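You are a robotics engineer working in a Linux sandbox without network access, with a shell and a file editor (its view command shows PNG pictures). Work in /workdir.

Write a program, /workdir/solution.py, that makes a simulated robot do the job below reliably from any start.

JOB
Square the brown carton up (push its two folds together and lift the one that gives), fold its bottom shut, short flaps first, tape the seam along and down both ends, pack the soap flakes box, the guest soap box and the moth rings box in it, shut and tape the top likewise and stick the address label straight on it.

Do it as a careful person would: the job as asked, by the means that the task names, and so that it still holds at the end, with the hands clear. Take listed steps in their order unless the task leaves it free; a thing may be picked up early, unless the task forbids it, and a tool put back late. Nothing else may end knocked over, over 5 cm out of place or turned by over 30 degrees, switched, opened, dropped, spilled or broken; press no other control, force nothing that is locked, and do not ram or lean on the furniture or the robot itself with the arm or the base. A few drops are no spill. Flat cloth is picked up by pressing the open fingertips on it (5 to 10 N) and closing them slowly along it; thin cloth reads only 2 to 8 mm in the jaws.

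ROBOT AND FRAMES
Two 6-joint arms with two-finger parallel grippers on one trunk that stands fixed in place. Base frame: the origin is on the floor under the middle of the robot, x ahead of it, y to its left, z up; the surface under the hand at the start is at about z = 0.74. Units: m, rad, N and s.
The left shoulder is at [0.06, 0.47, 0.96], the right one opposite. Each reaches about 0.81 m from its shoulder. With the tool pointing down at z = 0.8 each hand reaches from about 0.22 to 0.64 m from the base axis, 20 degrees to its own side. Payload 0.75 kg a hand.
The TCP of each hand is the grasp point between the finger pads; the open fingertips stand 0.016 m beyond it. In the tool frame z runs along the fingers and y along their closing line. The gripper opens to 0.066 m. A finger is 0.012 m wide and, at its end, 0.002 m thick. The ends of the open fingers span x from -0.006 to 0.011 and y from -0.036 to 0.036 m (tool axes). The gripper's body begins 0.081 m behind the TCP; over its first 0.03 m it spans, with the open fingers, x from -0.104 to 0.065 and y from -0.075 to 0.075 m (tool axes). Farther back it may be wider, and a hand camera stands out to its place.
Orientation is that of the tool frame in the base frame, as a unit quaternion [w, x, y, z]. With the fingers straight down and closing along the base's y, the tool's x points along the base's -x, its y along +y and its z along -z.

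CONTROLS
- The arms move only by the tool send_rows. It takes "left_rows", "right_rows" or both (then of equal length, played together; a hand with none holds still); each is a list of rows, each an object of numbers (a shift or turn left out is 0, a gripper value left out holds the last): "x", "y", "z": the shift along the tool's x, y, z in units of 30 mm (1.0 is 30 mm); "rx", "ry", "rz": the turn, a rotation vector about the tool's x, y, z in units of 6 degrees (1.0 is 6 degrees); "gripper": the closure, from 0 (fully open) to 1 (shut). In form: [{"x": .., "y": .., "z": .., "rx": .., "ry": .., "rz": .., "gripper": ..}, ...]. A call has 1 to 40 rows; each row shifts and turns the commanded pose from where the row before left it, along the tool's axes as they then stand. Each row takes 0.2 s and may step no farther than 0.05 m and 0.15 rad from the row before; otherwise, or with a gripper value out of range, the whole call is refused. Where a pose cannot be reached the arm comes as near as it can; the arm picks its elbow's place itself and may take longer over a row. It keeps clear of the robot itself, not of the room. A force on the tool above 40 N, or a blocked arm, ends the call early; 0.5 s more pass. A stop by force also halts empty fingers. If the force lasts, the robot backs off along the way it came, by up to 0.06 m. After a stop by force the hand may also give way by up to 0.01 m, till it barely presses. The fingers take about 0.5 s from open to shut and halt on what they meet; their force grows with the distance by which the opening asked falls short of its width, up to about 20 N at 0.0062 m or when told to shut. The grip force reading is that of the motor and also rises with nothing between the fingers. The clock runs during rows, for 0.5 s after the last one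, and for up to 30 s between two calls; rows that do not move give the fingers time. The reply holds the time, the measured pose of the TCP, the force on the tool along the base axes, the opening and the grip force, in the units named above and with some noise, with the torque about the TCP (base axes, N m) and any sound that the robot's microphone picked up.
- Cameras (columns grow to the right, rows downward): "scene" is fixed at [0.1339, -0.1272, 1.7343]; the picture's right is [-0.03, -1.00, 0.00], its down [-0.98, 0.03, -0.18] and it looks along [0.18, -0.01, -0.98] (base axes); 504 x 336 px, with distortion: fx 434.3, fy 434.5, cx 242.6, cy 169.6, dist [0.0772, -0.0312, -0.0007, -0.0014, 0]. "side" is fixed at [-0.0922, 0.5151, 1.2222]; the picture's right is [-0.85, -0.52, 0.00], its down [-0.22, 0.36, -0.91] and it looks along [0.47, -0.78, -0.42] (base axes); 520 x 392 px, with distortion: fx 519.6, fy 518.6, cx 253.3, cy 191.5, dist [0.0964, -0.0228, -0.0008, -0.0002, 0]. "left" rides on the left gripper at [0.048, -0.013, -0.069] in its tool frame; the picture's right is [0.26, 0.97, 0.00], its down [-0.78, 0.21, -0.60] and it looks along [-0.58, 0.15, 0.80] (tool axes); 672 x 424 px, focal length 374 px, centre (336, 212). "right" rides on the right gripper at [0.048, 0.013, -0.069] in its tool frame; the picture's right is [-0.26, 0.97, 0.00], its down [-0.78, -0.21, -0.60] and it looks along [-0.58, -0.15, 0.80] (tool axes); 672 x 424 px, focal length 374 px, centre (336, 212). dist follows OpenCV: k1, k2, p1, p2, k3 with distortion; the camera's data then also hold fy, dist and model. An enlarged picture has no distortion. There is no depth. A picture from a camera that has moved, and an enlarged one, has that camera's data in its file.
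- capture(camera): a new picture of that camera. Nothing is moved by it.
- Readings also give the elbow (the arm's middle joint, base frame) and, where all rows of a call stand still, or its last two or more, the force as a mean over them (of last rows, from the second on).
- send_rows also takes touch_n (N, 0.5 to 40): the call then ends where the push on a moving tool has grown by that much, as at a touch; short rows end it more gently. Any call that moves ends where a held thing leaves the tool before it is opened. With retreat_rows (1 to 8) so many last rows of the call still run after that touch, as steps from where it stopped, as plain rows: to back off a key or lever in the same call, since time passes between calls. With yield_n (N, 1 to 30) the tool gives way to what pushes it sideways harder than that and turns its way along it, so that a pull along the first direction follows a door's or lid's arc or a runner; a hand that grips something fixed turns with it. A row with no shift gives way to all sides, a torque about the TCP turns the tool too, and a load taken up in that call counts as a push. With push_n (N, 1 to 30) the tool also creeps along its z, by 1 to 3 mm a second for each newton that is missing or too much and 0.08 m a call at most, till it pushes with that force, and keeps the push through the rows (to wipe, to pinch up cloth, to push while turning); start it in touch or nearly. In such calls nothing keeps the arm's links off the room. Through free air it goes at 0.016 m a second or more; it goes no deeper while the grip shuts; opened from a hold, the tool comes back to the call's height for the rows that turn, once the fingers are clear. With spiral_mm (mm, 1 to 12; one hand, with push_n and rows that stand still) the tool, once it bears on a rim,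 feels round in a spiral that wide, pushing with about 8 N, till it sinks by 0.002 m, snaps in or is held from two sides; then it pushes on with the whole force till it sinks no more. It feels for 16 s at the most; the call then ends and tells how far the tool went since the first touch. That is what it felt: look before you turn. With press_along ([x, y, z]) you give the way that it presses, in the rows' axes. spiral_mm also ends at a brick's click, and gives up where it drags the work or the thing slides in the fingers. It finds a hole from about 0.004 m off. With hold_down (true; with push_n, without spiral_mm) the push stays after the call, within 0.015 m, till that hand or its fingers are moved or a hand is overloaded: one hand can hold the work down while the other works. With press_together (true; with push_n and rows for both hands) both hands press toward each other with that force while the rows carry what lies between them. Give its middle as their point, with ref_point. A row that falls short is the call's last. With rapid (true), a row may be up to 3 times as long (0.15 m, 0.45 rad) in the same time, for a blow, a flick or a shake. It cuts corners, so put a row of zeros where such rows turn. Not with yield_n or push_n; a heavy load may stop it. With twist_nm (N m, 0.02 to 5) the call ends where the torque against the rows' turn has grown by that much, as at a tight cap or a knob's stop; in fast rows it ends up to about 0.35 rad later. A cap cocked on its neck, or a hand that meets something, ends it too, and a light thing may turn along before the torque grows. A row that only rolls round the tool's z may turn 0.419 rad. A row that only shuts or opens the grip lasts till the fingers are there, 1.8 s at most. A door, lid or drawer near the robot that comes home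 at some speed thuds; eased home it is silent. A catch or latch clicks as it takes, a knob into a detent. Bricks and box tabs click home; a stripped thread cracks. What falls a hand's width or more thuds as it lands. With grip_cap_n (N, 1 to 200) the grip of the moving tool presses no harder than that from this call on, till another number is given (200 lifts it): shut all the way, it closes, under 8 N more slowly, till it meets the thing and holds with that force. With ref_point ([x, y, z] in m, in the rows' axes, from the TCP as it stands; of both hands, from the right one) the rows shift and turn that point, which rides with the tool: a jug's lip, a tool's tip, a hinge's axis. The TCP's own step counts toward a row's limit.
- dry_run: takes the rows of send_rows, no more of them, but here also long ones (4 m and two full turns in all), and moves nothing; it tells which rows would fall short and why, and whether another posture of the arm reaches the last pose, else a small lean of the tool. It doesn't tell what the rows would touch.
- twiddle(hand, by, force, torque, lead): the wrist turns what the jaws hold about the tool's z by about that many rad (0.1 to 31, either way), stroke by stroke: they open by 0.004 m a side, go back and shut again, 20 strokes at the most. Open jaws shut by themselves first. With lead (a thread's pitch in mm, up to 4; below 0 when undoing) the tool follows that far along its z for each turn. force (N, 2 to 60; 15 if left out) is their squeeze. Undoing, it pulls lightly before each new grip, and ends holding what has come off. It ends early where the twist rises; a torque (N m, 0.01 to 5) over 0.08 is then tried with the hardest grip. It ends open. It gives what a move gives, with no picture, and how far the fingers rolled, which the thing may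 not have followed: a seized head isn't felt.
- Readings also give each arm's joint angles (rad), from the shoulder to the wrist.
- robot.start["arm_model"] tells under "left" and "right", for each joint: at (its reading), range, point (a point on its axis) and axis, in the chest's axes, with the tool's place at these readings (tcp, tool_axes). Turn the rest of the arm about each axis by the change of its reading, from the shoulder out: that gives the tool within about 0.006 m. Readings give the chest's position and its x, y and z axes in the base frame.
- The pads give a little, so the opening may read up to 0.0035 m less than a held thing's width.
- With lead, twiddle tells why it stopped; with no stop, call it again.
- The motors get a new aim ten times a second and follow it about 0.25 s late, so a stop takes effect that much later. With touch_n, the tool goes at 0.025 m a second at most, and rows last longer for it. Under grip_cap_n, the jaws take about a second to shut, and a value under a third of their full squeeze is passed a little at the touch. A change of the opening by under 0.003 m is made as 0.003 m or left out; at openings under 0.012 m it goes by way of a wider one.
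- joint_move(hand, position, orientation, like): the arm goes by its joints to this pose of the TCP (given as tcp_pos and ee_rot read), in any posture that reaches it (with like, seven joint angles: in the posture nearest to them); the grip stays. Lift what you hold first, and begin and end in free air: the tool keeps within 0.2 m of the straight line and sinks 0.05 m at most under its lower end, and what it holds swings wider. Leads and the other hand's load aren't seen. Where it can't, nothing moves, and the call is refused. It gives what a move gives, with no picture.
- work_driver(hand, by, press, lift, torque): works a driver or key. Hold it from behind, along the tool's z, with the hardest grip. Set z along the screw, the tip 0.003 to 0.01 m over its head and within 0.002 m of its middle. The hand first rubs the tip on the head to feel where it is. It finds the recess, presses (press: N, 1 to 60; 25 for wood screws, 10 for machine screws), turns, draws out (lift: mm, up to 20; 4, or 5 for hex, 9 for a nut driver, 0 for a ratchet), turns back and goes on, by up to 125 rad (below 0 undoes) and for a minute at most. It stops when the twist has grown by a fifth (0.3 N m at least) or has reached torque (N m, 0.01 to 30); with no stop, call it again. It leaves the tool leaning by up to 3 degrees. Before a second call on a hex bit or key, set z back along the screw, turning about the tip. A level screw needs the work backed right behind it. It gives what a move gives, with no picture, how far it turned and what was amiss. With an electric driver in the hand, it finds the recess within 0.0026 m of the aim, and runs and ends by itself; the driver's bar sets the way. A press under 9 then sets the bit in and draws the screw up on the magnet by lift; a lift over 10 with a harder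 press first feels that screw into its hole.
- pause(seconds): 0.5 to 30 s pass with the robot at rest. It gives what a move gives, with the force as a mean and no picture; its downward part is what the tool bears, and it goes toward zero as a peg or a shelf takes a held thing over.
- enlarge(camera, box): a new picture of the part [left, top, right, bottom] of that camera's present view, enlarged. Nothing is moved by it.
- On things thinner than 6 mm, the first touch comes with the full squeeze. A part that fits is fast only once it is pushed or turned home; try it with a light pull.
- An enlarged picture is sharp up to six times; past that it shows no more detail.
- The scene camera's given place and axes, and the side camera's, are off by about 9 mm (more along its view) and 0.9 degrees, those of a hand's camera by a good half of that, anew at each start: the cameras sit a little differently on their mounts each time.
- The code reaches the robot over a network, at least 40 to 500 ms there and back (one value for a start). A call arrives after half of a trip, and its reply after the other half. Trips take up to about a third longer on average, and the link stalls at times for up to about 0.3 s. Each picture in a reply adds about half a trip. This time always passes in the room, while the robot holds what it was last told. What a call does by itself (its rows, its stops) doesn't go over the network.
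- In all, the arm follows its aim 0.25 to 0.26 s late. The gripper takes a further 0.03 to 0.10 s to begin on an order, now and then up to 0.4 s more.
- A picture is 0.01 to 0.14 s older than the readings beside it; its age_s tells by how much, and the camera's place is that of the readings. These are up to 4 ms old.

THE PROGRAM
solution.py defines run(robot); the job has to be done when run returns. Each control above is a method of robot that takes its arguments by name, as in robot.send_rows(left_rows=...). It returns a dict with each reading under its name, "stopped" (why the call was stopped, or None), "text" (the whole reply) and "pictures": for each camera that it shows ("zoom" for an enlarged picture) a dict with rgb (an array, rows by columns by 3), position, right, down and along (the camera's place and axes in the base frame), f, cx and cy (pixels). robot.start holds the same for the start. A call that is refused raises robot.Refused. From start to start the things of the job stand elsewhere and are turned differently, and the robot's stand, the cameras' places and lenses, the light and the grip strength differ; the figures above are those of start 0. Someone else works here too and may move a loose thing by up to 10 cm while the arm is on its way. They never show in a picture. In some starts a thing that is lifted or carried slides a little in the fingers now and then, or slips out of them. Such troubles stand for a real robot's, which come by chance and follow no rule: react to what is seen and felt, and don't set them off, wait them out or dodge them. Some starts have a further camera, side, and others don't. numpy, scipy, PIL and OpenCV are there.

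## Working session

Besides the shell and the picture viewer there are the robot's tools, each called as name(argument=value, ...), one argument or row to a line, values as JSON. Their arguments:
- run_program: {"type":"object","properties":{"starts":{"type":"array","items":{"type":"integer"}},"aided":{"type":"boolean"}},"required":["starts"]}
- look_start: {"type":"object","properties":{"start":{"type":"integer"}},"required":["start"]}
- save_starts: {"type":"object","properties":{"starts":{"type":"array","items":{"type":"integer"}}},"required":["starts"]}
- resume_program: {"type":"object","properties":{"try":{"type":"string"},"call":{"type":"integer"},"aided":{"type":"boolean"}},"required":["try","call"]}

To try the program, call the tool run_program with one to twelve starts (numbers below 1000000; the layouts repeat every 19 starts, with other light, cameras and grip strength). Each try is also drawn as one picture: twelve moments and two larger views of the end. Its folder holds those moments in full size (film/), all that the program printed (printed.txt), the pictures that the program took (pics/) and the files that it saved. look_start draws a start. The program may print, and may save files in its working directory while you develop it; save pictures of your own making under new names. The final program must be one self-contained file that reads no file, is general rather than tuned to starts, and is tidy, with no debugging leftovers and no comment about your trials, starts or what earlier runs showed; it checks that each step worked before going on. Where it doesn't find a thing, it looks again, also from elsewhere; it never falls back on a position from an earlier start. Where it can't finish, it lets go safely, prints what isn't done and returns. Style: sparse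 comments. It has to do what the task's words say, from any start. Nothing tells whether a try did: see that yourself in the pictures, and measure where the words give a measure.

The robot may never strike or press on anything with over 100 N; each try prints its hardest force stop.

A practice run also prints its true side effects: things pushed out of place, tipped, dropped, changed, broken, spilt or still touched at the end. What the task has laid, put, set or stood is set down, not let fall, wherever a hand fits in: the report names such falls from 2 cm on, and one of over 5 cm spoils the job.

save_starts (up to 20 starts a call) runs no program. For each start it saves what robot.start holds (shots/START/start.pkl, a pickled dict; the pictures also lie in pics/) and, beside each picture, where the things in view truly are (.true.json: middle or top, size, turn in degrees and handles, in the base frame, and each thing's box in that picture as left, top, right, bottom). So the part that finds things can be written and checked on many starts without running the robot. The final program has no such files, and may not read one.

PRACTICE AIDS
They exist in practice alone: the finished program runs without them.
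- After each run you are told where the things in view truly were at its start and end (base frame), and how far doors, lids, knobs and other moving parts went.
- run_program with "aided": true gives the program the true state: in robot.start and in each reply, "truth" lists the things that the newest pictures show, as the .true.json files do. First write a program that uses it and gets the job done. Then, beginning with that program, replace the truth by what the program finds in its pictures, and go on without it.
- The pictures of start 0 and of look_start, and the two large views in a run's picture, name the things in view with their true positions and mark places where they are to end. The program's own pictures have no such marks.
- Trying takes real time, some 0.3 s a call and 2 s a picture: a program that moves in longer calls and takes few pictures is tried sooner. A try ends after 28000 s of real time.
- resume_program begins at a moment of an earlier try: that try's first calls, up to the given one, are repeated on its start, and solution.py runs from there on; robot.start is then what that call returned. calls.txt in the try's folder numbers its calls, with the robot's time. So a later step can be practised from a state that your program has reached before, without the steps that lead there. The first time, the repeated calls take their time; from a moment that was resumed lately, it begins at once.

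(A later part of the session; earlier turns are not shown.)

```bash
cd /workdir; cat p/c_arms.py
```

```text
# ---------------------------------------------------------------- moving the arms

STICTION = vec(3.4, 15, 7.5, 4, 5, 4) * 1e-3
NOTHING = joined([])


def sag(q):
    return vec(0, -0.012 - 0.057 * (0.06 * math.cos(q[1]) + 0.3 * math.sin(q[1])), -0.006, 0, 0, 0)


def eased(path):
    """Slows the end of a joint path so that the arm does not overshoot."""
    return np.vstack([path[:-1], path[-2] + np.outer([0.62, 0.88, 1], path[-1] - path[-2])])


class Arms:
    """Drives the arms in true joint angles, which are the read ones plus a calibrated offset."""

    def __init__(self, robot):
        self.robot, self.last = robot, robot.start
        self.offset = {hand: np.zeros(6) for hand in HANDS}
        self.width = {hand: self.last[hand + '_width'] for hand in HANDS}
        self.load = {hand: NOTHING for hand in HANDS}
        self.sent, self.aim, self.drag, self.bias, self.unsure = {}, {}, {}, {}, {}
        self.heard = ''
        for hand in HANDS:
            self.resync(hand)

    def call(self, name, **arguments):
        self.last = getattr(self.robot, name)(**arguments)
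        self.heard += ''.join(line for line in self.last['text'].splitlines() if line.startswith('heard'))
        if self.last['stopped'] or 'out of reach' in self.last['text']:
            for hand in HANDS:
                if name == 'pause' or hand + '_rows' in arguments or hand == arguments.get('hand'):
                    self.resync(hand)
            return False
        return True

    def pause(self):
        return self.call('pause', seconds=0.5)

    def read_pose(self, hand):
        w, x, y, z = self.last[hand + '_ee_rot']
        return np.array(self.last[hand + '_tcp_pos']), Rotation.from_quat([x, y, z, w]).as_matrix()

    def read_joints(self, hand):
        coarse = np.delete(self.last[hand + '_joint angles'], 2)
        fine = nearest_posture(hand, [self.read_pose(hand)], coarse)
        return fine[0] if fine is not None and np.abs(fine[0] - coarse).max() < 0.012 else coarse

    def joints(self, hand):
        return self.read_joints(hand) + self.offset[hand]

    def pose(self, hand):
        return forward(hand, self.joints(hand))

    def goal(self, hand):
        return forward(hand, self.aim[hand])

    def opening(self, hand):
        return self.last[hand + '_width']

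    def force(self, hand):
        return np.array(self.last[hand + '_wrist_force'])

    def tool_shape(self, hand, width=None):
        return joined([hand_shape(hand, max(self.width[hand], self.opening(hand)) if width is None else width),
                       self.load[hand]])

    def shape(self, hand):
        return arm_shape(hand, self.joints(hand), self.tool_shape(hand))

    def resync(self, hand):
        self.sent[hand], self.aim[hand] = self.read_pose(hand), self.joints(hand)
        self.drag[hand], self.bias[hand], self.unsure[hand] = np.zeros(6), np.zeros(6), True

    def command(self, hand, q):
        """The pose to ask for so that the joints come to rest at q, despite weight and friction."""
        self.drag[hand] = np.clip(self.drag[hand] + (q - self.aim[hand]) / 0.003, -1, 1)
        self.aim[hand] = q
        return q - self.offset[hand] + sag(q) + STICTION * self.drag[hand] + self.bias[hand]

    def swing(self, hand, q):
        """One move by the joints; it also fixes what the commanded pose is."""
        asked = self.command(hand, q)
        self.sent[hand], self.unsure[hand] = forward(hand, asked), False
        x, y, z, w = Rotation.from_matrix(self.sent[hand][1]).as_quat().tolist()
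        try:
            return self.call('joint_move', hand=hand, position=self.sent[hand][0].tolist(), orientation=[w, x, y, z],
                             like=np.insert(asked, 2, 0).tolist())
        except self.robot.Refused:
            self.resync(hand)
            return False

    def follow(self, paths, widths=(), **options):
        """Plays joint paths of equal length, a row for each entry. False if the robot stopped early."""
        self.width.update(widths)
        rows = {hand: [] for hand in paths}
        for entry in zip(*paths.values()):
            poses = {hand: forward(hand, self.command(hand, q)) for hand, q in zip(paths, entry)}
            n = max(steps_between(self.sent[hand], poses[hand], 0.049, 0.147) for hand in paths)
            for hand in paths:
                for p, R in blend(self.sent[hand], poses[hand], np.arange(1, n + 1) / n):
                    p0, R0 = self.sent[hand]
                    values = [*(p - p0) @ R0 / 0.03, *np.degrees(turn_of(R0.T @ R)) / 6]
                    row = dict(zip(('x', 'y', 'z', 'rx', 'ry', 'rz'), map(float, values)))
                    if hand in widths:
                        row['gripper'] = float(np.clip(1 - widths[hand] / OPEN, 0, 1))
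                    rows[hand].append(row)
                    self.sent[hand] = p0 + R0 @ vec(*values[:3]) * 0.03, R0 @ turned(np.radians(values[3:]) * 6)
        return all(self.call('send_rows', **{hand + '_rows': part[i:i + 40] for hand, part in rows.items()}, **options)
                   for i in range(0, max(map(len, rows.values())), 40))

    def grip(self, hand, width, **options):
        return self.follow({hand: [self.aim[hand]]}, {hand: width}, **options)

    def trace(self, tracks, step, turn=0.12):
        """Joint paths from the present aim through pose lists."""
        n = max(map(len, tracks.values()))
        dense = fill({hand: [self.goal(hand), *track, *track[-1:] * (n - len(track))]
                      for hand, track in tracks.items()}, step, turn)
        paths = {hand: nearest_posture(hand, poses, self.aim[hand]) for hand, poses in dense.items()}
        for hand, q in paths.items():
            if q is None or joint_room(q[1:] - self.offset[hand]) < -0.03:
                raise Trouble(f'the {hand} hand cannot reach where it has to go')
        return paths

    def move(self, step=0.02, turn=0.12, widths=(), options=(), **tracks):
        paths = self.trace(tracks, step, turn)
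        return self.follow({hand: eased(q)[1:] for hand, q in paths.items()}, widths, **dict(options))

    def correct(self, hand, free):
        """Leans the command against a load, so that the fingertips keep their aim across a direction."""
        (p, R), (P, Q) = self.pose(hand), self.goal(hand)
        error = P + 0.016 * Q[:, 2] - p - 0.016 * R[:, 2]
        twist = np.r_[error - free * (error @ free), turn_of(Q @ R.T)]
        self.bias[hand] = self.bias[hand] + 0.8 * np.linalg.lstsq(jacobian(hand, self.joints(hand)), twist, 1e-2)[0]


class Room:
    """Known obstacles, and collision-free joint paths among them."""

    def __init__(self, arms):
        self.arms = arms
        self.things = {'table': (block((-0.2, -2, 0.5), (2, 2, TABLE)), 0.02), 'platform': (PLATFORM, 0.025),
                       'behind': (block((-0.6, -0.3, 0.8), (0.0, 0.3, 2)), 0.02)}
        self.random = np.random.default_rng(0)

    def put(self, name, solids, margin=0.025):
        self.things[name] = solids, margin

    def obstacles(self, without=()):
        kept = [thing for name, thing in self.things.items() if name not in without]
        return joined(solids for solids, _ in kept), np.concatenate([[m] * len(solids) for solids, m in kept])

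    def clearance(self, hand, q, tool_shape, obstacles):
        """Gaps between an arm's parts, but the upper arm, and obstacles along a joint path."""
        shape = arm_shape(hand, q, tool_shape)
        own = gaps(shape[:, ARM_PARTS + 1:], np.concatenate([shape[:, :3], np.broadcast_to(self.base(hand), (len(q), 1, 5, 3))], 1))
        return gaps(shape[:, 1:], obstacles), own.min((1, 2))

    @staticmethod
    def base(hand):
        return solid(SHOULDER[hand] - 0.04 * Z, (0.075, 0.075, 0.1))

    def route(self, hand, goal):
        """Corner points of a path from the present aim to a goal, by a two-way random tree."""
        arms, start = self.arms, self.arms.aim[hand]
        tool, other = arms.tool_shape(hand), arms.shape(OTHER[hand])
        solids, margins = self.obstacles()
        solids, margins = joined([solids, other]), np.r_[margins, [0.04] * len(other)]
        at_ends, own_at_ends = self.clearance(hand, np.array([start, goal]), tool, solids)
        low, high = LOW + arms.offset[hand] + 0.06, HIGH + arms.offset[hand] - 0.06

        def length(a, b):
            return norm((a - b) * LEVER)

        def free_share(a, b):
            q = np.linspace(a, b, 2 + int(length(a, b) / 0.015))
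            for first in range(1, len(q), 12):
                part = q[first:first + 12]
                gap, own = self.clearance(hand, part, tool, solids)
                need = margins
                for end, there in zip((start, goal), at_ends):
                    need = np.minimum(need, there - 0.003 + 0.1 * length(part, end)[:, None, None])
                blocked = (gap < need).any((1, 2)) | (own < min(0.01, own_at_ends.min() - 0.003))
                if blocked.any():
                    return (first + blocked.argmax() - 1) / (len(q) - 1)
            return 1

        def free(a, b):
            return free_share(a, b) == 1

        def grow(tree, target):
            nearest = min(tree, key=lambda path: length(path[-1], target))
            share = free_share(nearest[-1], target)
            if share > 0:
                tree.append(nearest + [target if share == 1 else nearest[-1] + (target - nearest[-1]) * share * 0.7])
                return tree[-1]

        trees, path = ([[start]], [[goal]]), [start, goal] if free(start, goal) else None
        for i in range(1500):
            if path:
                break
            tree, spread = trees[i % 2], self.random.uniform(0.03, 0.15 + 0.0003 * i)
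            centre = start + (goal - start) * self.random.uniform() if i % 4 < 2 else tree[self.random.integers(len(tree))][-1]
            sample = centre + self.random.normal(0, spread, 6) / np.maximum(LEVER, 0.3)
            one = grow(tree, np.clip(sample, low, high))
            two = one and grow(trees[1 - i % 2], one[-1])
            if two and length(one[-1], two[-1]) < 1e-9:
                path = (one + two[-2::-1])[::1 - 2 * (i % 2)]
        if not path:
            raise Trouble(f'no free way for the {hand} hand')
        for _ in range(25 if len(path) > 2 else 0):
            i, j = np.sort(self.random.integers(len(path) - 1, size=2))
            a, b = (path[k] + (path[k + 1] - path[k]) * self.random.uniform() for k in (i, j))
            if i < j and free(a, b):
                path[i + 1:j + 1] = [a, b]
        for i in range(len(path) - 2, 0, -1):
            if free(path[i - 1], path[i + 1]):
                del path[i]
        return path

    def travel(self, hand, goal):
        """Moves a hand through free air; the wrist's singularity is crossed by a joint move."""
        arms = self.arms
        arms.bias[hand] = np.zeros(6)
        if arms.unsure[hand]:
            arms.swing(hand, arms.joints(hand))
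        corners_, path = self.route(hand, goal), [arms.aim[hand]]
        for a, b in zip(corners_, corners_[1:]):
            n = max(norm((a - b) * LEVER) / 0.05, np.abs(a - b).max() / 0.13)
            path += list(eased(np.linspace(a, b, 2 + int(n)))[1:])
        path = np.array(path)
        singular = np.abs(path[:, 4] - arms.offset[hand][4]) < 0.15
        awkward = singular[1:] | singular[:-1]
        for by_joints, group in itertools.groupby(range(1, len(path)), key=lambda i: awkward[i - 1]):
            part = path[list(group)]
            stops = part[::-8][::-1]
            if not (all(arms.swing(hand, q) for q in stops) if by_joints else arms.follow({hand: part})):
                raise Trouble(f'the {hand} hand was stopped on its way')
        if np.abs(arms.joints(hand) - goal).max() > 0.1 and not arms.swing(hand, goal):
            raise Trouble(f'the {hand} hand did not arrive')

    def slack(self, hand, q, tool, without=()):
        """How much room a joint path has to spare, in metres: to obstacles and, scaled, to joint limits."""
        solids, margins = self.obstacles((*without, 'table', 'platform'))
        read = q - self.arms.offset[hand]
        gap, own = self.clearance(hand, q, tool, solids)
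        platform = gaps(arm_shape(hand, read, tool[:BODY_PARTS + FINGER_PARTS])[:, 2:], PLATFORM).min()
        table = corners(arm_shape(hand, q, tool[:BODY_PARTS]))[..., 2].min() - TABLE
        return min((gap - margins + 0.015).min(), own.min(), platform - 0.002, table, 0.15 * (joint_room(read) - 0.03))

    def spare(self, solids, without=()):
        others, margins = self.obstacles((*without, 'table'))
        return (gaps(solids[None], others) - margins + 0.015).min()
```

```bash
cd /workdir; cat p/e_things.py p/g_strokes.py
```

```text
# ---------------------------------------------------------------- models of the things

# A colour is a hue relative to the table's, the range of its strength, and the range of its brightness.
CARD = (0.19, 0.24, (0.75, 2.5), (-2.2, 0.4))
RED = (0.94, 0.0, (0.55, 1.3), (-2.2, 0.2))
ORANGE = (0.38, 0.65, (0.7, 1.4), (-2, 0.2))
WHITE = (-0.02, -0.06, (0, 1.5), (0.16, 1))
DARK = (-0.08, -0.12, (0, 2), (-3, -0.8))
BOXES = {'soap flakes box': ((0.05, 0.085, 0.06), (-0.37, -0.52, (0.6, 1.7), (-2, 0.3))),
         'guest soap box': ((0.045, 0.075, 0.04), (0.36, -0.22, (0.6, 1.7), (-2, 0.4))),
         'moth rings box': ((0.048, 0.048, 0.062), (-0.45, 0.29, (0.55, 1.7), (-2, 0.3)))}
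LENGTH, WIDTH, HEIGHT, FLAP, BOARD = 0.21, 0.15, 0.096, 0.0755, 0.003
SIDES = {'near': -Y, 'right': X, 'far': Y, 'left': -X}


class Thing:
    """A model that can be fitted to pictures: a shape(), a colour for each of its solids, a place and a turn.

    z is the level of what it stands on, height that of its origin above it.
    """
    x = y = yaw = height = 0.0
    z = TABLE

    def __init__(self, **values):
        vars(self).update(values)

    def but(self, **values):
        return type(self)(**{**vars(self), **values})

    def become(self, other, **values):
        vars(self).update(vars(other), **values)

    @property
    def axes(self):
        return rot(Z, self.yaw)

    @property
    def ex(self):
        return vec(cos(self.yaw), sin(self.yaw), 0)

    @property
    def ey(self):
        return vec(-sin(self.yaw), cos(self.yaw), 0)

    def at(self, x=0.0, y=0.0, z=0.0):
        return vec(self.x, self.y, self.z + self.height) + self.axes @ vec(x, y, z)

    def solids(self):
        return placed(self.shape(), self.at(), self.axes)

    def bulk(self):
        return self.solids()

    def towards(self, other, share):
        return self.but(**{key: getattr(self, key) + share * (getattr(other, key) - getattr(self, key))
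                           for key in ('x', 'y', 'yaw')})


class Box(Thing):
    """Its x runs across the faces by which it is gripped."""

    def shape(self):
        return solid(self.size[2] / 2 * Z, vec(*self.size) / 2)


class Label(Thing):
    name, colours, height = 'address label', [WHITE], 0.075

    def shape(self):
        return solid(0 * Z, (0.0382, 0.0575, 0.0002))


class Feeder(Label):
    """With the label on it, which juts out along -y."""
    name, colours = 'label feeder', [WHITE, DARK]

    def shape(self):
        return joined([super().shape(), block((-0.059, -0.0236, -0.0005), (0.059, 0.0828, -0.075))])


def disc(centre, radius, half, n):
    return joined(solid(centre, (radius, radius * math.tan(math.pi / 2 / n), half), rot(Z, 180 * k / n)) for k in range(n))


class Gun(Thing):
    """Its origin is the middle of the handle; x points ahead, and the roller lies toward -y."""
    name, colours, height = 'tape gun', [RED] + [ORANGE] * 6 + [RED] * 4, 0.029
    HANDLE, ROLL, ROLLER = solid(0 * Z, (0.0643, 0.0096, 0.0143)), vec(0.1238, 0.0275, 0), vec(0.229, -0.035, 0)
    BULK = joined([HANDLE, disc(ROLL, 0.052, 0.029, 4), solid(vec(0.187, -0.021, 0), (0.057, 0.014, 0.029), rot(Z, -18))])

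    def shape(self):
        return joined([self.HANDLE, disc(self.ROLL, 0.052, 0.024, 6), disc(self.ROLL, 0.0355, 0.025, 4)])

    def bulk(self):
        return placed(self.BULK, self.at(), self.axes)


class HeldGun(Gun):
    """The gun hanging from the right hand: x, y, z are in the tool's frame; it swings about y and gives about x."""
    z = swing = give = 0.0
    tool = (0 * Z, np.eye(3))

    def in_hand(self):
        return vec(self.x, self.y, self.z), rot(Y, -self.swing) @ rot(X, -self.give) @ rot(Y, -90)

    def load(self):
        return placed(self.BULK, *self.in_hand())

    def solids(self):
        return placed(placed(self.shape(), *self.in_hand()), *self.tool)


class Carton(Thing):
    """x points to the right. Lying, the origin is on the table under the lowest wall; standing, amid the upper opening.

    The named flaps are those of the end being worked on, from 0 (straight on) to 90 (folded); legs are the other four.
    """
    name, colours = 'carton', [CARD] * 12
    lying, wall, legs = True, 2.0, 0.0
    near = right = far = left = 0.0

    @property
    def height(self):
        return 0 if self.lying else 0.098 if self.legs else 0.172

    def shape(self):
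        slant = vec(cos(self.wall), sin(self.wall), 0)
        first = vec(-LENGTH / 2, BOARD, 0) if self.lying else -LENGTH / 2 * X - WIDTH / 2 * slant
        folds = [first, first + LENGTH * X, first + LENGTH * X + WIDTH * slant, first + WIDTH * slant, first]
        upper = HEIGHT / 2 if self.lying else 0
        parts = []
        for side, a, b in zip(SIDES, folds, folds[1:]):
            along, long = unit(b - a), side in ('near', 'far')
            out, half = np.cross(along, Z), norm(b - a) / 2
            middle = (a + b) / 2 + out * BOARD / 2 + (upper - HEIGHT / 2) * Z
            parts.append(solid(middle, (half + BOARD * long, BOARD / 2, HEIGHT / 2), np.column_stack([along, out, Z])))
            for up, angle in ((Z, getattr(self, side)), (-Z, self.legs)):
                way = up * cos(angle) - out * sin(angle)
                hinge = middle + up * (HEIGHT / 2 - (0 if long else 0.0035))
                parts.append(solid(hinge + way * FLAP / 2, (half - 0.001, BOARD / 2, FLAP / 2),
                                   np.column_stack([along, np.cross(way, along), way])))
        return placed(joined(parts), 0 * Z, rot(X, 90 * self.lying))

    def flaps(self, shorts, longs):
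        return self.but(left=shorts, right=shorts, near=longs, far=longs)

    def out(self, side):
        return self.axes @ SIDES[side]

    def on_flap(self, side, angle, reach, off=0.0):
        """A point of a flap's outer face at a fold angle, reach from the crease and off above the face."""
        half, drop = ((WIDTH + BOARD) / 2, 0) if side in ('near', 'far') else ((LENGTH + BOARD) / 2, 0.0035)
        off += 0.0017
        return (self.at(z=reach * cos(angle) + off * sin(angle) - drop)
                + self.out(side) * (half - reach * sin(angle) + off * cos(angle)))


# ---------------------------------------------------------------- strokes: what one hand does in a step

class Stroke:
    """Named phases of poses, made anew from the things as they were last seen, in one of several variants."""

    def __init__(self, make, hand, *things):
        self.make, self.hand, self.things = make, hand, things
        self.variant, self.path, self.slack = make.variants[0], None, None

    def phases(self, variant=None):
        return self.make(self.hand, *self.things, **(variant or self.variant))

    def __getitem__(self, phase):
        return {self.hand: self.phases()[phase]}

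    def touches(self):
        return [self.things[0].name if name == 'box' else name for name in self.make.touches]

    def tool(self):
        loads = [thing.load() for thing in self.things if isinstance(thing, HeldGun)]
        return joined([hand_shape(self.hand, self.make.width), *loads])


def stroke(width=OPEN, touches=('carton',), **choices):
    def declare(make):
        make.width, make.touches = width, touches
        make.variants = [dict(zip(choices, values)) for values in itertools.product(*choices.values())]
        make.variants.sort(key=lambda variant: sum(choices[key].index(value) for key, value in variant.items()))
        return make
    return declare


def leaning(out, lean):
    """The direction of fingers that point down while the hand leans out."""
    return -Z * cos(lean) - out * sin(lean)


def raised(pose, by):
    return moved(pose, by * Z)


@stroke(lean=(25, 0, 42), sign=(1, -1), shift=(0, 0.05, -0.05))
def drag(hand, carton, target, lean, sign, shift):
    """Both open fingertips press on the flat or folded carton and take it along."""
    along, depth = (0.06, 0.003) if carton.lying else (0.02 * SIDE[hand], -0.001)

    def pose(c):
        axes = frame(leaning(SIDE[hand] * c.ex, lean), sign * c.ey)
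        return tip_at(c.at(along + shift, 0, depth + 0.0045 * sin(lean)), axes)
    first, last, clear = pose(carton), pose(target), 0.016 if carton.lying else 0.055
    return dict(start=[raised(first, clear + 0.045)], near=[raised(first, clear)], press=[first],
                go=[pose(carton.towards(target, share)) for share in sweep(0, 1, 0.25)],
                away=[raised(last, clear + 0.045)])


def slanted(out, lean):
    return frame_x(leaning(out, lean), out * cos(lean) - Z * sin(lean))


def wall_angles(c):
    """Where the walls stand now, and the angles at which to feel while they come apart."""
    first = c.wall if c.wall > 10 else 2
    return first, [angle for angle in (8, 20, 32) if angle > first], sweep(min(max(first, 32) + 4, 86), 90, 4.5)


@stroke()
def stop_fold(hand, c):
    """Holds the fold that stays on the table."""
    def pose(angle, gap=0.0):
        lean = np.interp(angle, [25, 85], [3, 52])
        return tip_at(c.at(-0.105 - gap, 0, 0.0005 + 0.009 * sin(lean)), slanted(-c.ex, lean), x=-0.001)
    first, opening, rest = wall_angles(c)
    return dict(start=[raised(pose(first, 0.012 + 0.03 * sin(first)), 0.06)], near=[raised(pose(first, 0.01), 0.012)],
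                down=[pose(first, 0.008)], squeeze=[pose(first)], open=[*map(pose, opening)], upright=[*map(pose, rest)],
                away=[raised(pose(90, 0.03), 0.02), raised(pose(60, 0.08), 0.1)])


@stroke(lean=(30, 18))
def lift_fold(hand, c, lean):
    """Pushes the other fold toward it and lifts it over."""
    def pose(angle, gap=0.0):
        fold = vec(0.213 + 0.147 * cos(angle), 0.004 + 0.147 * sin(angle))
        x, z = fold + gap * unit(fold)
        depth = np.interp(angle, [20, 70], [0.0025, 0.005])
        return tip_at(c.at(x - 0.105, 0, z - np.interp(angle, [50, 90], [0, 0.008])),
                      slanted(c.ex, np.interp(angle, [30, 90], [lean, -10])), x=-0.001 - 0.42 * depth, depth=depth)
    first, opening, rest = wall_angles(c)
    return dict(start=[raised(pose(first, 0.014), 0.055)], near=[raised(pose(first, 0.012), 0.012)],
                down=[pose(first, 0.012)], squeeze=[pose(first, -0.012 if opening else -0.004)],
                open=[pose(angle, -0.0133 + angle / 6000) for angle in opening],
                upright=[pose(angle, -0.005) for angle in rest],
                lift=[raised(pose(90, -0.005), 0.03)], away=[raised(pose(90, 0.02), 0.08)])


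@stroke(0, swing=(30, 10), dip=(0.2, 0.45), sign=(1, -1))
def brace(hand, c, swing, dip, sign):
    """Folds a short bottom flap in while the carton lies, so that it keeps the walls from springing back."""
    def pose(angle, off=0.0):
        off, turn = off + 0.003, swing * angle / 100
        point = c.at(-0.1035 + 0.06 * sin(angle) - off * cos(angle), -0.05 - 0.06 * cos(angle) - off * sin(angle), 0.1)
        return tip_at(point, frame_x(c.axes @ vec(cos(turn), sin(turn), -dip), -sign * Z))
    return dict(start=[pose(0, 0.07)], near=[pose(0, 0.008)], fold=[pose(angle) for angle in sweep(0, 100, 8)],
                away=[pose(angle, 0.006) for angle in sweep(90, 10, 20)] + [pose(0, 0.06)])


def carried(start, end, turn, via, share, up=0.0):
    """The middle of the carton's walls and its change of attitude, on a way that rolls it toward the robot at via."""
    leg = np.interp(share, [0, 1, 2, 3], [0, via, via, 1])
    place, roll = start.towards(end, leg), -turn * np.clip(share - 1, 0, 1)
    middle = 0.078 * Z if start.lying else -HEIGHT / 2 * Z
    lowest = ((corners(start.shape()) - middle) @ rot(X, roll)[2]).min()
    return vec(place.x, place.y, place.z - lowest + up), place.axes @ rot(X, roll), middle


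def carry_shares(turn):
    return [0, 0.5, *sweep(1, 2, 10 / max(turn, 10)), 2.5, 3]


def carry_sweep(start, end, turn, via):
    ways = (carried(start, end, turn, via, share, 0.02) for share in carry_shares(turn))
    return joined(placed(start.shape(), centre - axes @ middle, axes) for centre, axes, middle in ways)


@stroke(twist=(-18, 18, 0, -36, 36), tilt=(7, 0, 14), sign=(1, -1))
def carry(hand, start, end, turn, via, twist, tilt, sign):
    """One of two hands that clamp the carton between its end walls."""
    def pose(share, gap, up=0.0):
        centre, axes, _ = carried(start, end, turn, via, share, up)
        out, lean = SIDE[hand] * X, tilt * (1 - 2 * np.clip(share - 1, 0, 1) * (turn == 180))
        if start.lying:
            grip, tool = 0.022 * Z, frame(-out * cos(tilt - 7) + Y * sin(tilt - 7) * np.clip(share - 1, 0, 1), sign * Z)
        else:
            grip, tool = (-0.012 if turn else 0.012) * Z, frame_x(leaning(out, 90 - lean), rot(X, twist) @ Z * sign)
        return tip_at(centre + axes @ (grip + out * (0.108 + gap)), axes @ tool)
    squeeze, high = -0.007, 0.12
    return dict(start=[pose(0, 0.05, high)], near=[pose(0, 0.045, 0.03), pose(0, 0.025)], clamp=[pose(0, squeeze)],
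                lift=[pose(0, squeeze, 0.02)], go=[pose(share, squeeze, 0.02) for share in carry_shares(turn)],
                lower=[pose(3, squeeze)], free=[pose(3, 0.025)], away=[pose(3, 0.045, 0.03), pose(3, 0.05, high)])


def straddling(c, side, along, lean, tilt, sign):
    """One open finger folds a flap while the other comes down outside its wall and holds the carton back."""
    out = c.out(side)
    axes = frame(leaning(out, lean) * cos(tilt) + c.ex * sin(tilt), sign * (out * cos(lean) - Z * sin(lean)))
    return lambda angle, off=0.0: tip_at(c.on_flap(side, angle, OPEN * cos(lean) - 0.0055, off) + along, axes, y=-sign * 0.034)


@stroke(sign=(1, -1))
def hold_short(hand, c, sign):
    pose, rest = straddling(c, 'left', 0.032 * c.ey, 48, 0, sign), min(c.left, 60)
    return dict(start=[raised(pose(rest, 0.028), 0.06)], near=[pose(rest, 0.014)],
                half=[pose(angle) for angle in np.linspace(rest - 10, max(rest, 40), 11)],
                fold=[pose(angle) for angle in np.linspace(max(rest, 40), 97, 9)],
                away=[moved(pose(97), 0.02 * Z - 0.03 * c.ex), moved(pose(97), 0.11 * Z - 0.08 * c.ex)])


@stroke()
def span_shorts(hand, c):
    """Folds the right flap with one finger; then each finger holds one short flap down."""
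    def pose(angle, off=0.0, inward=0.0, lean=12):
        point = c.on_flap('right', angle, 0.055, off) + 0.032 * c.ey - inward * c.ex
        return tip_at(point, frame(leaning(c.ex, max(lean, 8 - angle)), -c.ex), y=-0.033)
    rest = min(c.right, 60)
    return dict(start=[raised(pose(rest, 0.02), 0.07)], near=[pose(rest, 0.014)],
                half=[pose(angle) for angle in np.linspace(rest - 10, max(rest, 40), 11)],
                fold=[pose(angle) for angle in np.linspace(max(rest, 40), 92, 9)],
                span=[pose(92, 0, 0.0185), pose(98, 0, 0.022, 0)],
                away=[raised(pose(98, 0, 0.022, 0), 0.02), pose(90, 0.1, -0.05, 30)])


@stroke(0.05, sign=(1, -1))
def pinch_long(hand, c, sign):
    """Takes the near flap by its end and rolls it about its crease, which puts no push on the carton."""
    def pose(angle, lead=0.0, back=0.0):
        roll = angle + lead
        axes = frame(c.ex * cos(15) - (Z * cos(roll) + c.ey * sin(roll)) * sin(15), sign * (c.ey * cos(roll) - Z * sin(roll)))
        return tip_at(c.on_flap('near', angle, 0.056, -0.0017) - (0.083 + back) * c.ex, axes)
    rest = min(c.near, 42)
    return dict(start=[raised(pose(rest, 0, 0.075), 0.04)], near=[pose(rest, 0, 0.05)], around=[pose(rest)],
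                fold=[pose(angle, min(angle - rest, 14)) for angle in sweep(rest, 72, 4.5)],
                back=[pose(angle) for angle in sweep(65, 42, 8)],
                away=[pose(42, 0, 0.06), moved(pose(42, 0, 0.06), 0.05 * (Z - c.ey))])


@stroke(sign=(1, -1))
def hold_long(hand, c, sign):
    pose, rest = straddling(c, 'near', -0.05 * c.ex, 22, 22, sign), min(c.near, 60)
    return dict(start=[moved(pose(rest, 0.04), 0.04 * Z - 0.05 * c.ex)], near=[pose(rest - 8, 0.025), pose(rest - 5, 0.006)],
                fold=[pose(angle) for angle in sweep(rest - 5, 98, 6.5)],
                away=[pose(75, 0.01), pose(50, 0.03), moved(pose(50, 0.03), 0.05 * Z - 0.04 * c.ex)])


@stroke(0, sign=(1, -1))
def push_long(hand, c, sign):
    axes, rest = frame_x(c.axes @ vec(-0.61, -0.18, -0.77), sign * Z), min(c.far, 60)

    def pose(angle, off=0.0):
        return tip_at(c.on_flap('far', angle, 0.057, off + 0.003) - 0.04 * c.ex, axes)
    return dict(start=[moved(pose(rest, 0.03), 0.08 * Z + 0.04 * c.ex)], near=[raised(pose(rest, 0.025), 0.04), pose(rest, 0.016)],
                fold=[pose(angle) for angle in sweep(rest - 12, 96, 6.5)],
                away=[raised(pose(75), 0.02), raised(pose(65), 0.06), moved(pose(65), 0.09 * Z + 0.06 * c.ex)])


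def spreading(hand, c, side, lean):
    out = SIDE[hand] * c.ex

    def pose(angle):
        return tip_at(c.on_flap(side, angle, 0.058, -0.0067), frame_x(leaning(out, lean), -out))
    inside = max(getattr(c, side), 0) + 16
    return dict(start=[moved(pose(inside), 0.08 * Z + 0.03 * out)], near=[raised(pose(inside), 0.035)], enter=[pose(inside)],
                bend=[pose(angle) for angle in sweep(16, -58, 6.5)],
                away=[*map(pose, (-45, -30, -12)), moved(pose(-12), 0.06 * Z + 0.02 * out), moved(pose(-12), 0.09 * Z + 0.05 * out)])


@stroke(0)
def spread_short(hand, c):
    return spreading(hand, c, hand, 20)


@stroke(0)
def spread_long(hand, c):
    return spreading(hand, c, {'left': 'near', 'right': 'far'}[hand], 35)


@stroke(touches=('carton', 'box'), sign=(1, -1), more=(0, 12, -12))
def take_box(hand, box, target, tilt, over, sign, more):
    """Grips a box from above and sets it down elsewhere; the target's turn says how the hand stands there."""
    def pose(b, up=0.0):
        return tip_at(b.at(z=b.size[2] - 0.016 + up), b.axes @ rot(X, tilt + more) @ frame(-Z, -X))
    box = box.but(yaw=target.yaw + sign * 90 + wrap(box.yaw - target.yaw - sign * 90, 180))
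    return dict(start=[pose(box, 0.09)], near=[pose(box, 0.04)], around=[pose(box)], lift=[pose(box, over)],
                go=[pose(box.towards(target, share), over) for share in sweep(0, 1, 0.25)],
                above=[pose(target, 0.012)], down=[pose(target)], out=[pose(target, 0.03)], away=[pose(target, over)])


SWING = 38


def gun_arc(gun, angle, tilt):
    """The hand's pose on the handle when the gun is raised about its roller end."""
    ahead, up = 0.241 * (1 - cos(angle)) + 0.03 * sin(angle), 0.241 * sin(angle) - 0.03 * (1 - cos(angle))
    return gun.at(ahead, 0, up + 0.006), gun.axes @ rot(Y, -tilt) @ DOWN


def hanging(gun, tilt=0):
    return vec(0.35, gun.y, 1.09), rot(Y, -tilt) @ DOWN


@stroke(touches=('tape gun',))
def take_gun(hand, gun):
    """The gun swings down in the grip as it is raised; the hand tilts to meet it."""
    grip = gun_arc(gun, 0, 0)
    return dict(start=[raised(grip, 0.13)], near=[raised(grip, 0.05)], around=[grip],
                lift=[gun_arc(gun, angle, min(0.6 * angle, SWING)) for angle in sweep(0, 66, 6)],
                hang=[raised(gun_arc(gun, 66, SWING), 0.06), hanging(gun)])


@stroke(touches=('tape gun',))
def lay_gun(hand, gun, swing):
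    first = 72 - swing
    touch = gun_arc(gun, first, 18)
    return dict(start=[hanging(gun)], near=[raised(touch, 0.06), raised(touch, 0.012)], touch=[touch],
                lay=[raised(gun_arc(gun, angle, min(18, angle / 3)), -0.002) for angle in sweep(first, 0, 5)],
                away=[raised(gun_arc(gun, 0, 0), 0.12)])


WALL_PRESSES = sweep(-0.003, 0.024, 0.003)


def rolling(c, held, x, z, lean, facing, press, give=6.2, skew=0.0):
    """The roller pressed on a place of the seam's line, on a face from 0 (left wall) by 90 (top) to 180 (right wall)."""
    def axes(angle):
        pull = rot(Z, skew) @ c.ex
        return np.column_stack([leaning(pull, angle), Z * sin(angle) - pull * cos(angle), np.cross(Z, pull)])
    roller = c.at(x, 0, z) + (Z * sin(facing) - c.ex * cos(facing)) * (0.0125 - press)
    origin, turn = held.but(give=0).in_hand()
    R = axes(lean - give) @ turn.T
    return roller - axes(lean) @ Gun.ROLLER - R @ origin + 0.006 * Z, R


def holding(c, along, turn, lean, sign):
    axes = c.axes @ rot(Z, turn) @ frame(leaning(-X, lean), sign * Y)
    return lambda up, across=0.0: tip_at(c.at(along, across, up), axes)


@stroke(sign=(1, -1))
def hold_end(hand, c, sign):
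    """Holds both long flaps down at the left end."""
    pose = holding(c, -0.08, 0, 42, sign)
    clear = moved(pose(0.11), -0.02 * c.ex)
    return dict(start=[clear], near=[pose(0.065)], press=[pose(-0.012)], away=[pose(0.04), clear])


@stroke(sign=(1, -1), turn=(80, 65))
def hold_edge(hand, c, sign, turn):
    """Holds the carton down by its near flap, clear of the seam."""
    pose = holding(c, -0.035, turn, 47, sign)
    return dict(start=[pose(0.08, -0.1)], near=[pose(0.025, -0.05)], press=[pose(-0.025, -0.05)],
                away=[pose(0.02, -0.05), pose(0.08, -0.1)])


@stroke(0.02, touches=('carton', 'tape gun'))
def tape_right(hand, c, held):
    """From the middle of the seam to the right end and down that wall."""
    pose = functools.partial(rolling, c, held)
    return dict(start=[pose(0.1, 0.1, 45, 90, 0, 0)], near=[pose(-0.02, 0.045, 45, 90, 0, 0), pose(-0.02, 0.015, 45, 90, 0, 0)],
                press=[pose(-0.02, 0.0015, 45, 90, 0.012)],
                top=[pose(x, 0.0015, np.interp(x, [0.03, 0.108], [45, 60]), 90, 0.012) for x in sweep(-0.02, 0.108, 0.01)],
                edge=[pose(0.122, 0.004, 65, 135, 0, 4), pose(0.118, -0.02, 80, 180, 0, -4.3)],
                land=[pose(0.108, -0.02, 80, 180, press, -4.3) for press in WALL_PRESSES],
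                wall=[pose(0.108, -0.052, 80, 180, press, -4.3) for press in WALL_PRESSES[::-1]],
                away=[pose(0.16, -0.02, 60, 180, 0, 0), pose(0.2, 0.05, 35, 180, 0, 0)])


@stroke(0.02, touches=('carton', 'tape gun'))
def tape_left(hand, c, held):
    """Up the left wall and along the seam, onto the first strip."""
    pose = functools.partial(rolling, c, held)
    return dict(start=[pose(0.06, 0.06, 33, 90, 0, 0)],
                near=[pose(-0.135, 0.035, 28, 0, 0, 0), pose(-0.118, -0.04, 17, 0, 0, 0, -5)],
                press=[pose(-0.108, -0.04, 16, 0, 0.018, skew=-5)],
                wall=[pose(-0.108, z, np.interp(z, [-0.04, 0], [16, 21]), 0, 0.018, skew=-5) for z in sweep(-0.04, 0, 0.005)],
                edge=[pose(-0.108, 0.0015, 21, facing, 0.018 - 0.008 * facing / 90, skew=-5 * cos(facing))
                      for facing in sweep(11, 90, 12)],
                top=[pose(x, 0.0015, np.interp(x, [-0.108, 0], [21, 30]), 90, 0.012) for x in sweep(-0.1, 0, 0.01)],
                away=[pose(0.1, 0.08, 40, 90, 0, 0)])


LABEL_SIDE = -0.03


@stroke(0.026, touches=('carton', 'label feeder'), sign=(1, -1), turn=(-25, -5, -45))
def take_label(hand, label, c, sign, turn):
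    """Pinches the end that juts out of the feeder, and lays the label's other end down first."""
    def pose(point, way, pitch, back=0.0):
        axes = rot(np.cross(Z, way), pitch) @ frame(rot(Z, turn) @ way, sign * Z)
        return tip_at(point - back * axes[:, 2], axes)
    end, spot, way = label.at(0, -0.042), c.at(-0.042, LABEL_SIDE, 0.002), c.ex
    high = max(spot[2] + 0.07 - end[2], 0.06)
    return dict(start=[raised(pose(end, label.ey, 12, 0.06), 0.06)], near=[pose(end, label.ey, 12, 0.04)],
                around=[pose(end, label.ey, 12)], peel=[raised(pose(end, label.ey, 12, 0.02), 0.03)],
                go=[raised(pose(end, label.ey, 12, 0.03), high), raised(pose(spot, way, 28), 0.07)],
                lay=[raised(pose(spot, way, 28), 0.012)],
                out=[moved(pose(spot, way, 28), 0.012 * Z - 0.035 * way)],
                away=[moved(pose(spot, way, 28), 0.08 * Z - 0.08 * way)])


@stroke(0.04, sign=(1, -1), lean=(25, 10))
def press_label(hand, c, label, sign, lean):
    axes = frame(leaning(c.ex, lean), sign * c.ey)
    phases = dict(start=[tip_at(label.at(0, 0.07, 0.08), axes)])
    for i, along in enumerate((0.04, 0.015, -0.015, -0.04)):
        above = tip_at(label.at(0, along, 0.016), axes)
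        phases.update({f'above {i}': [above], f'press {i}': [raised(above, -0.023)], f'lift {i}': [above]})
    return dict(phases, away=phases['start'])
```

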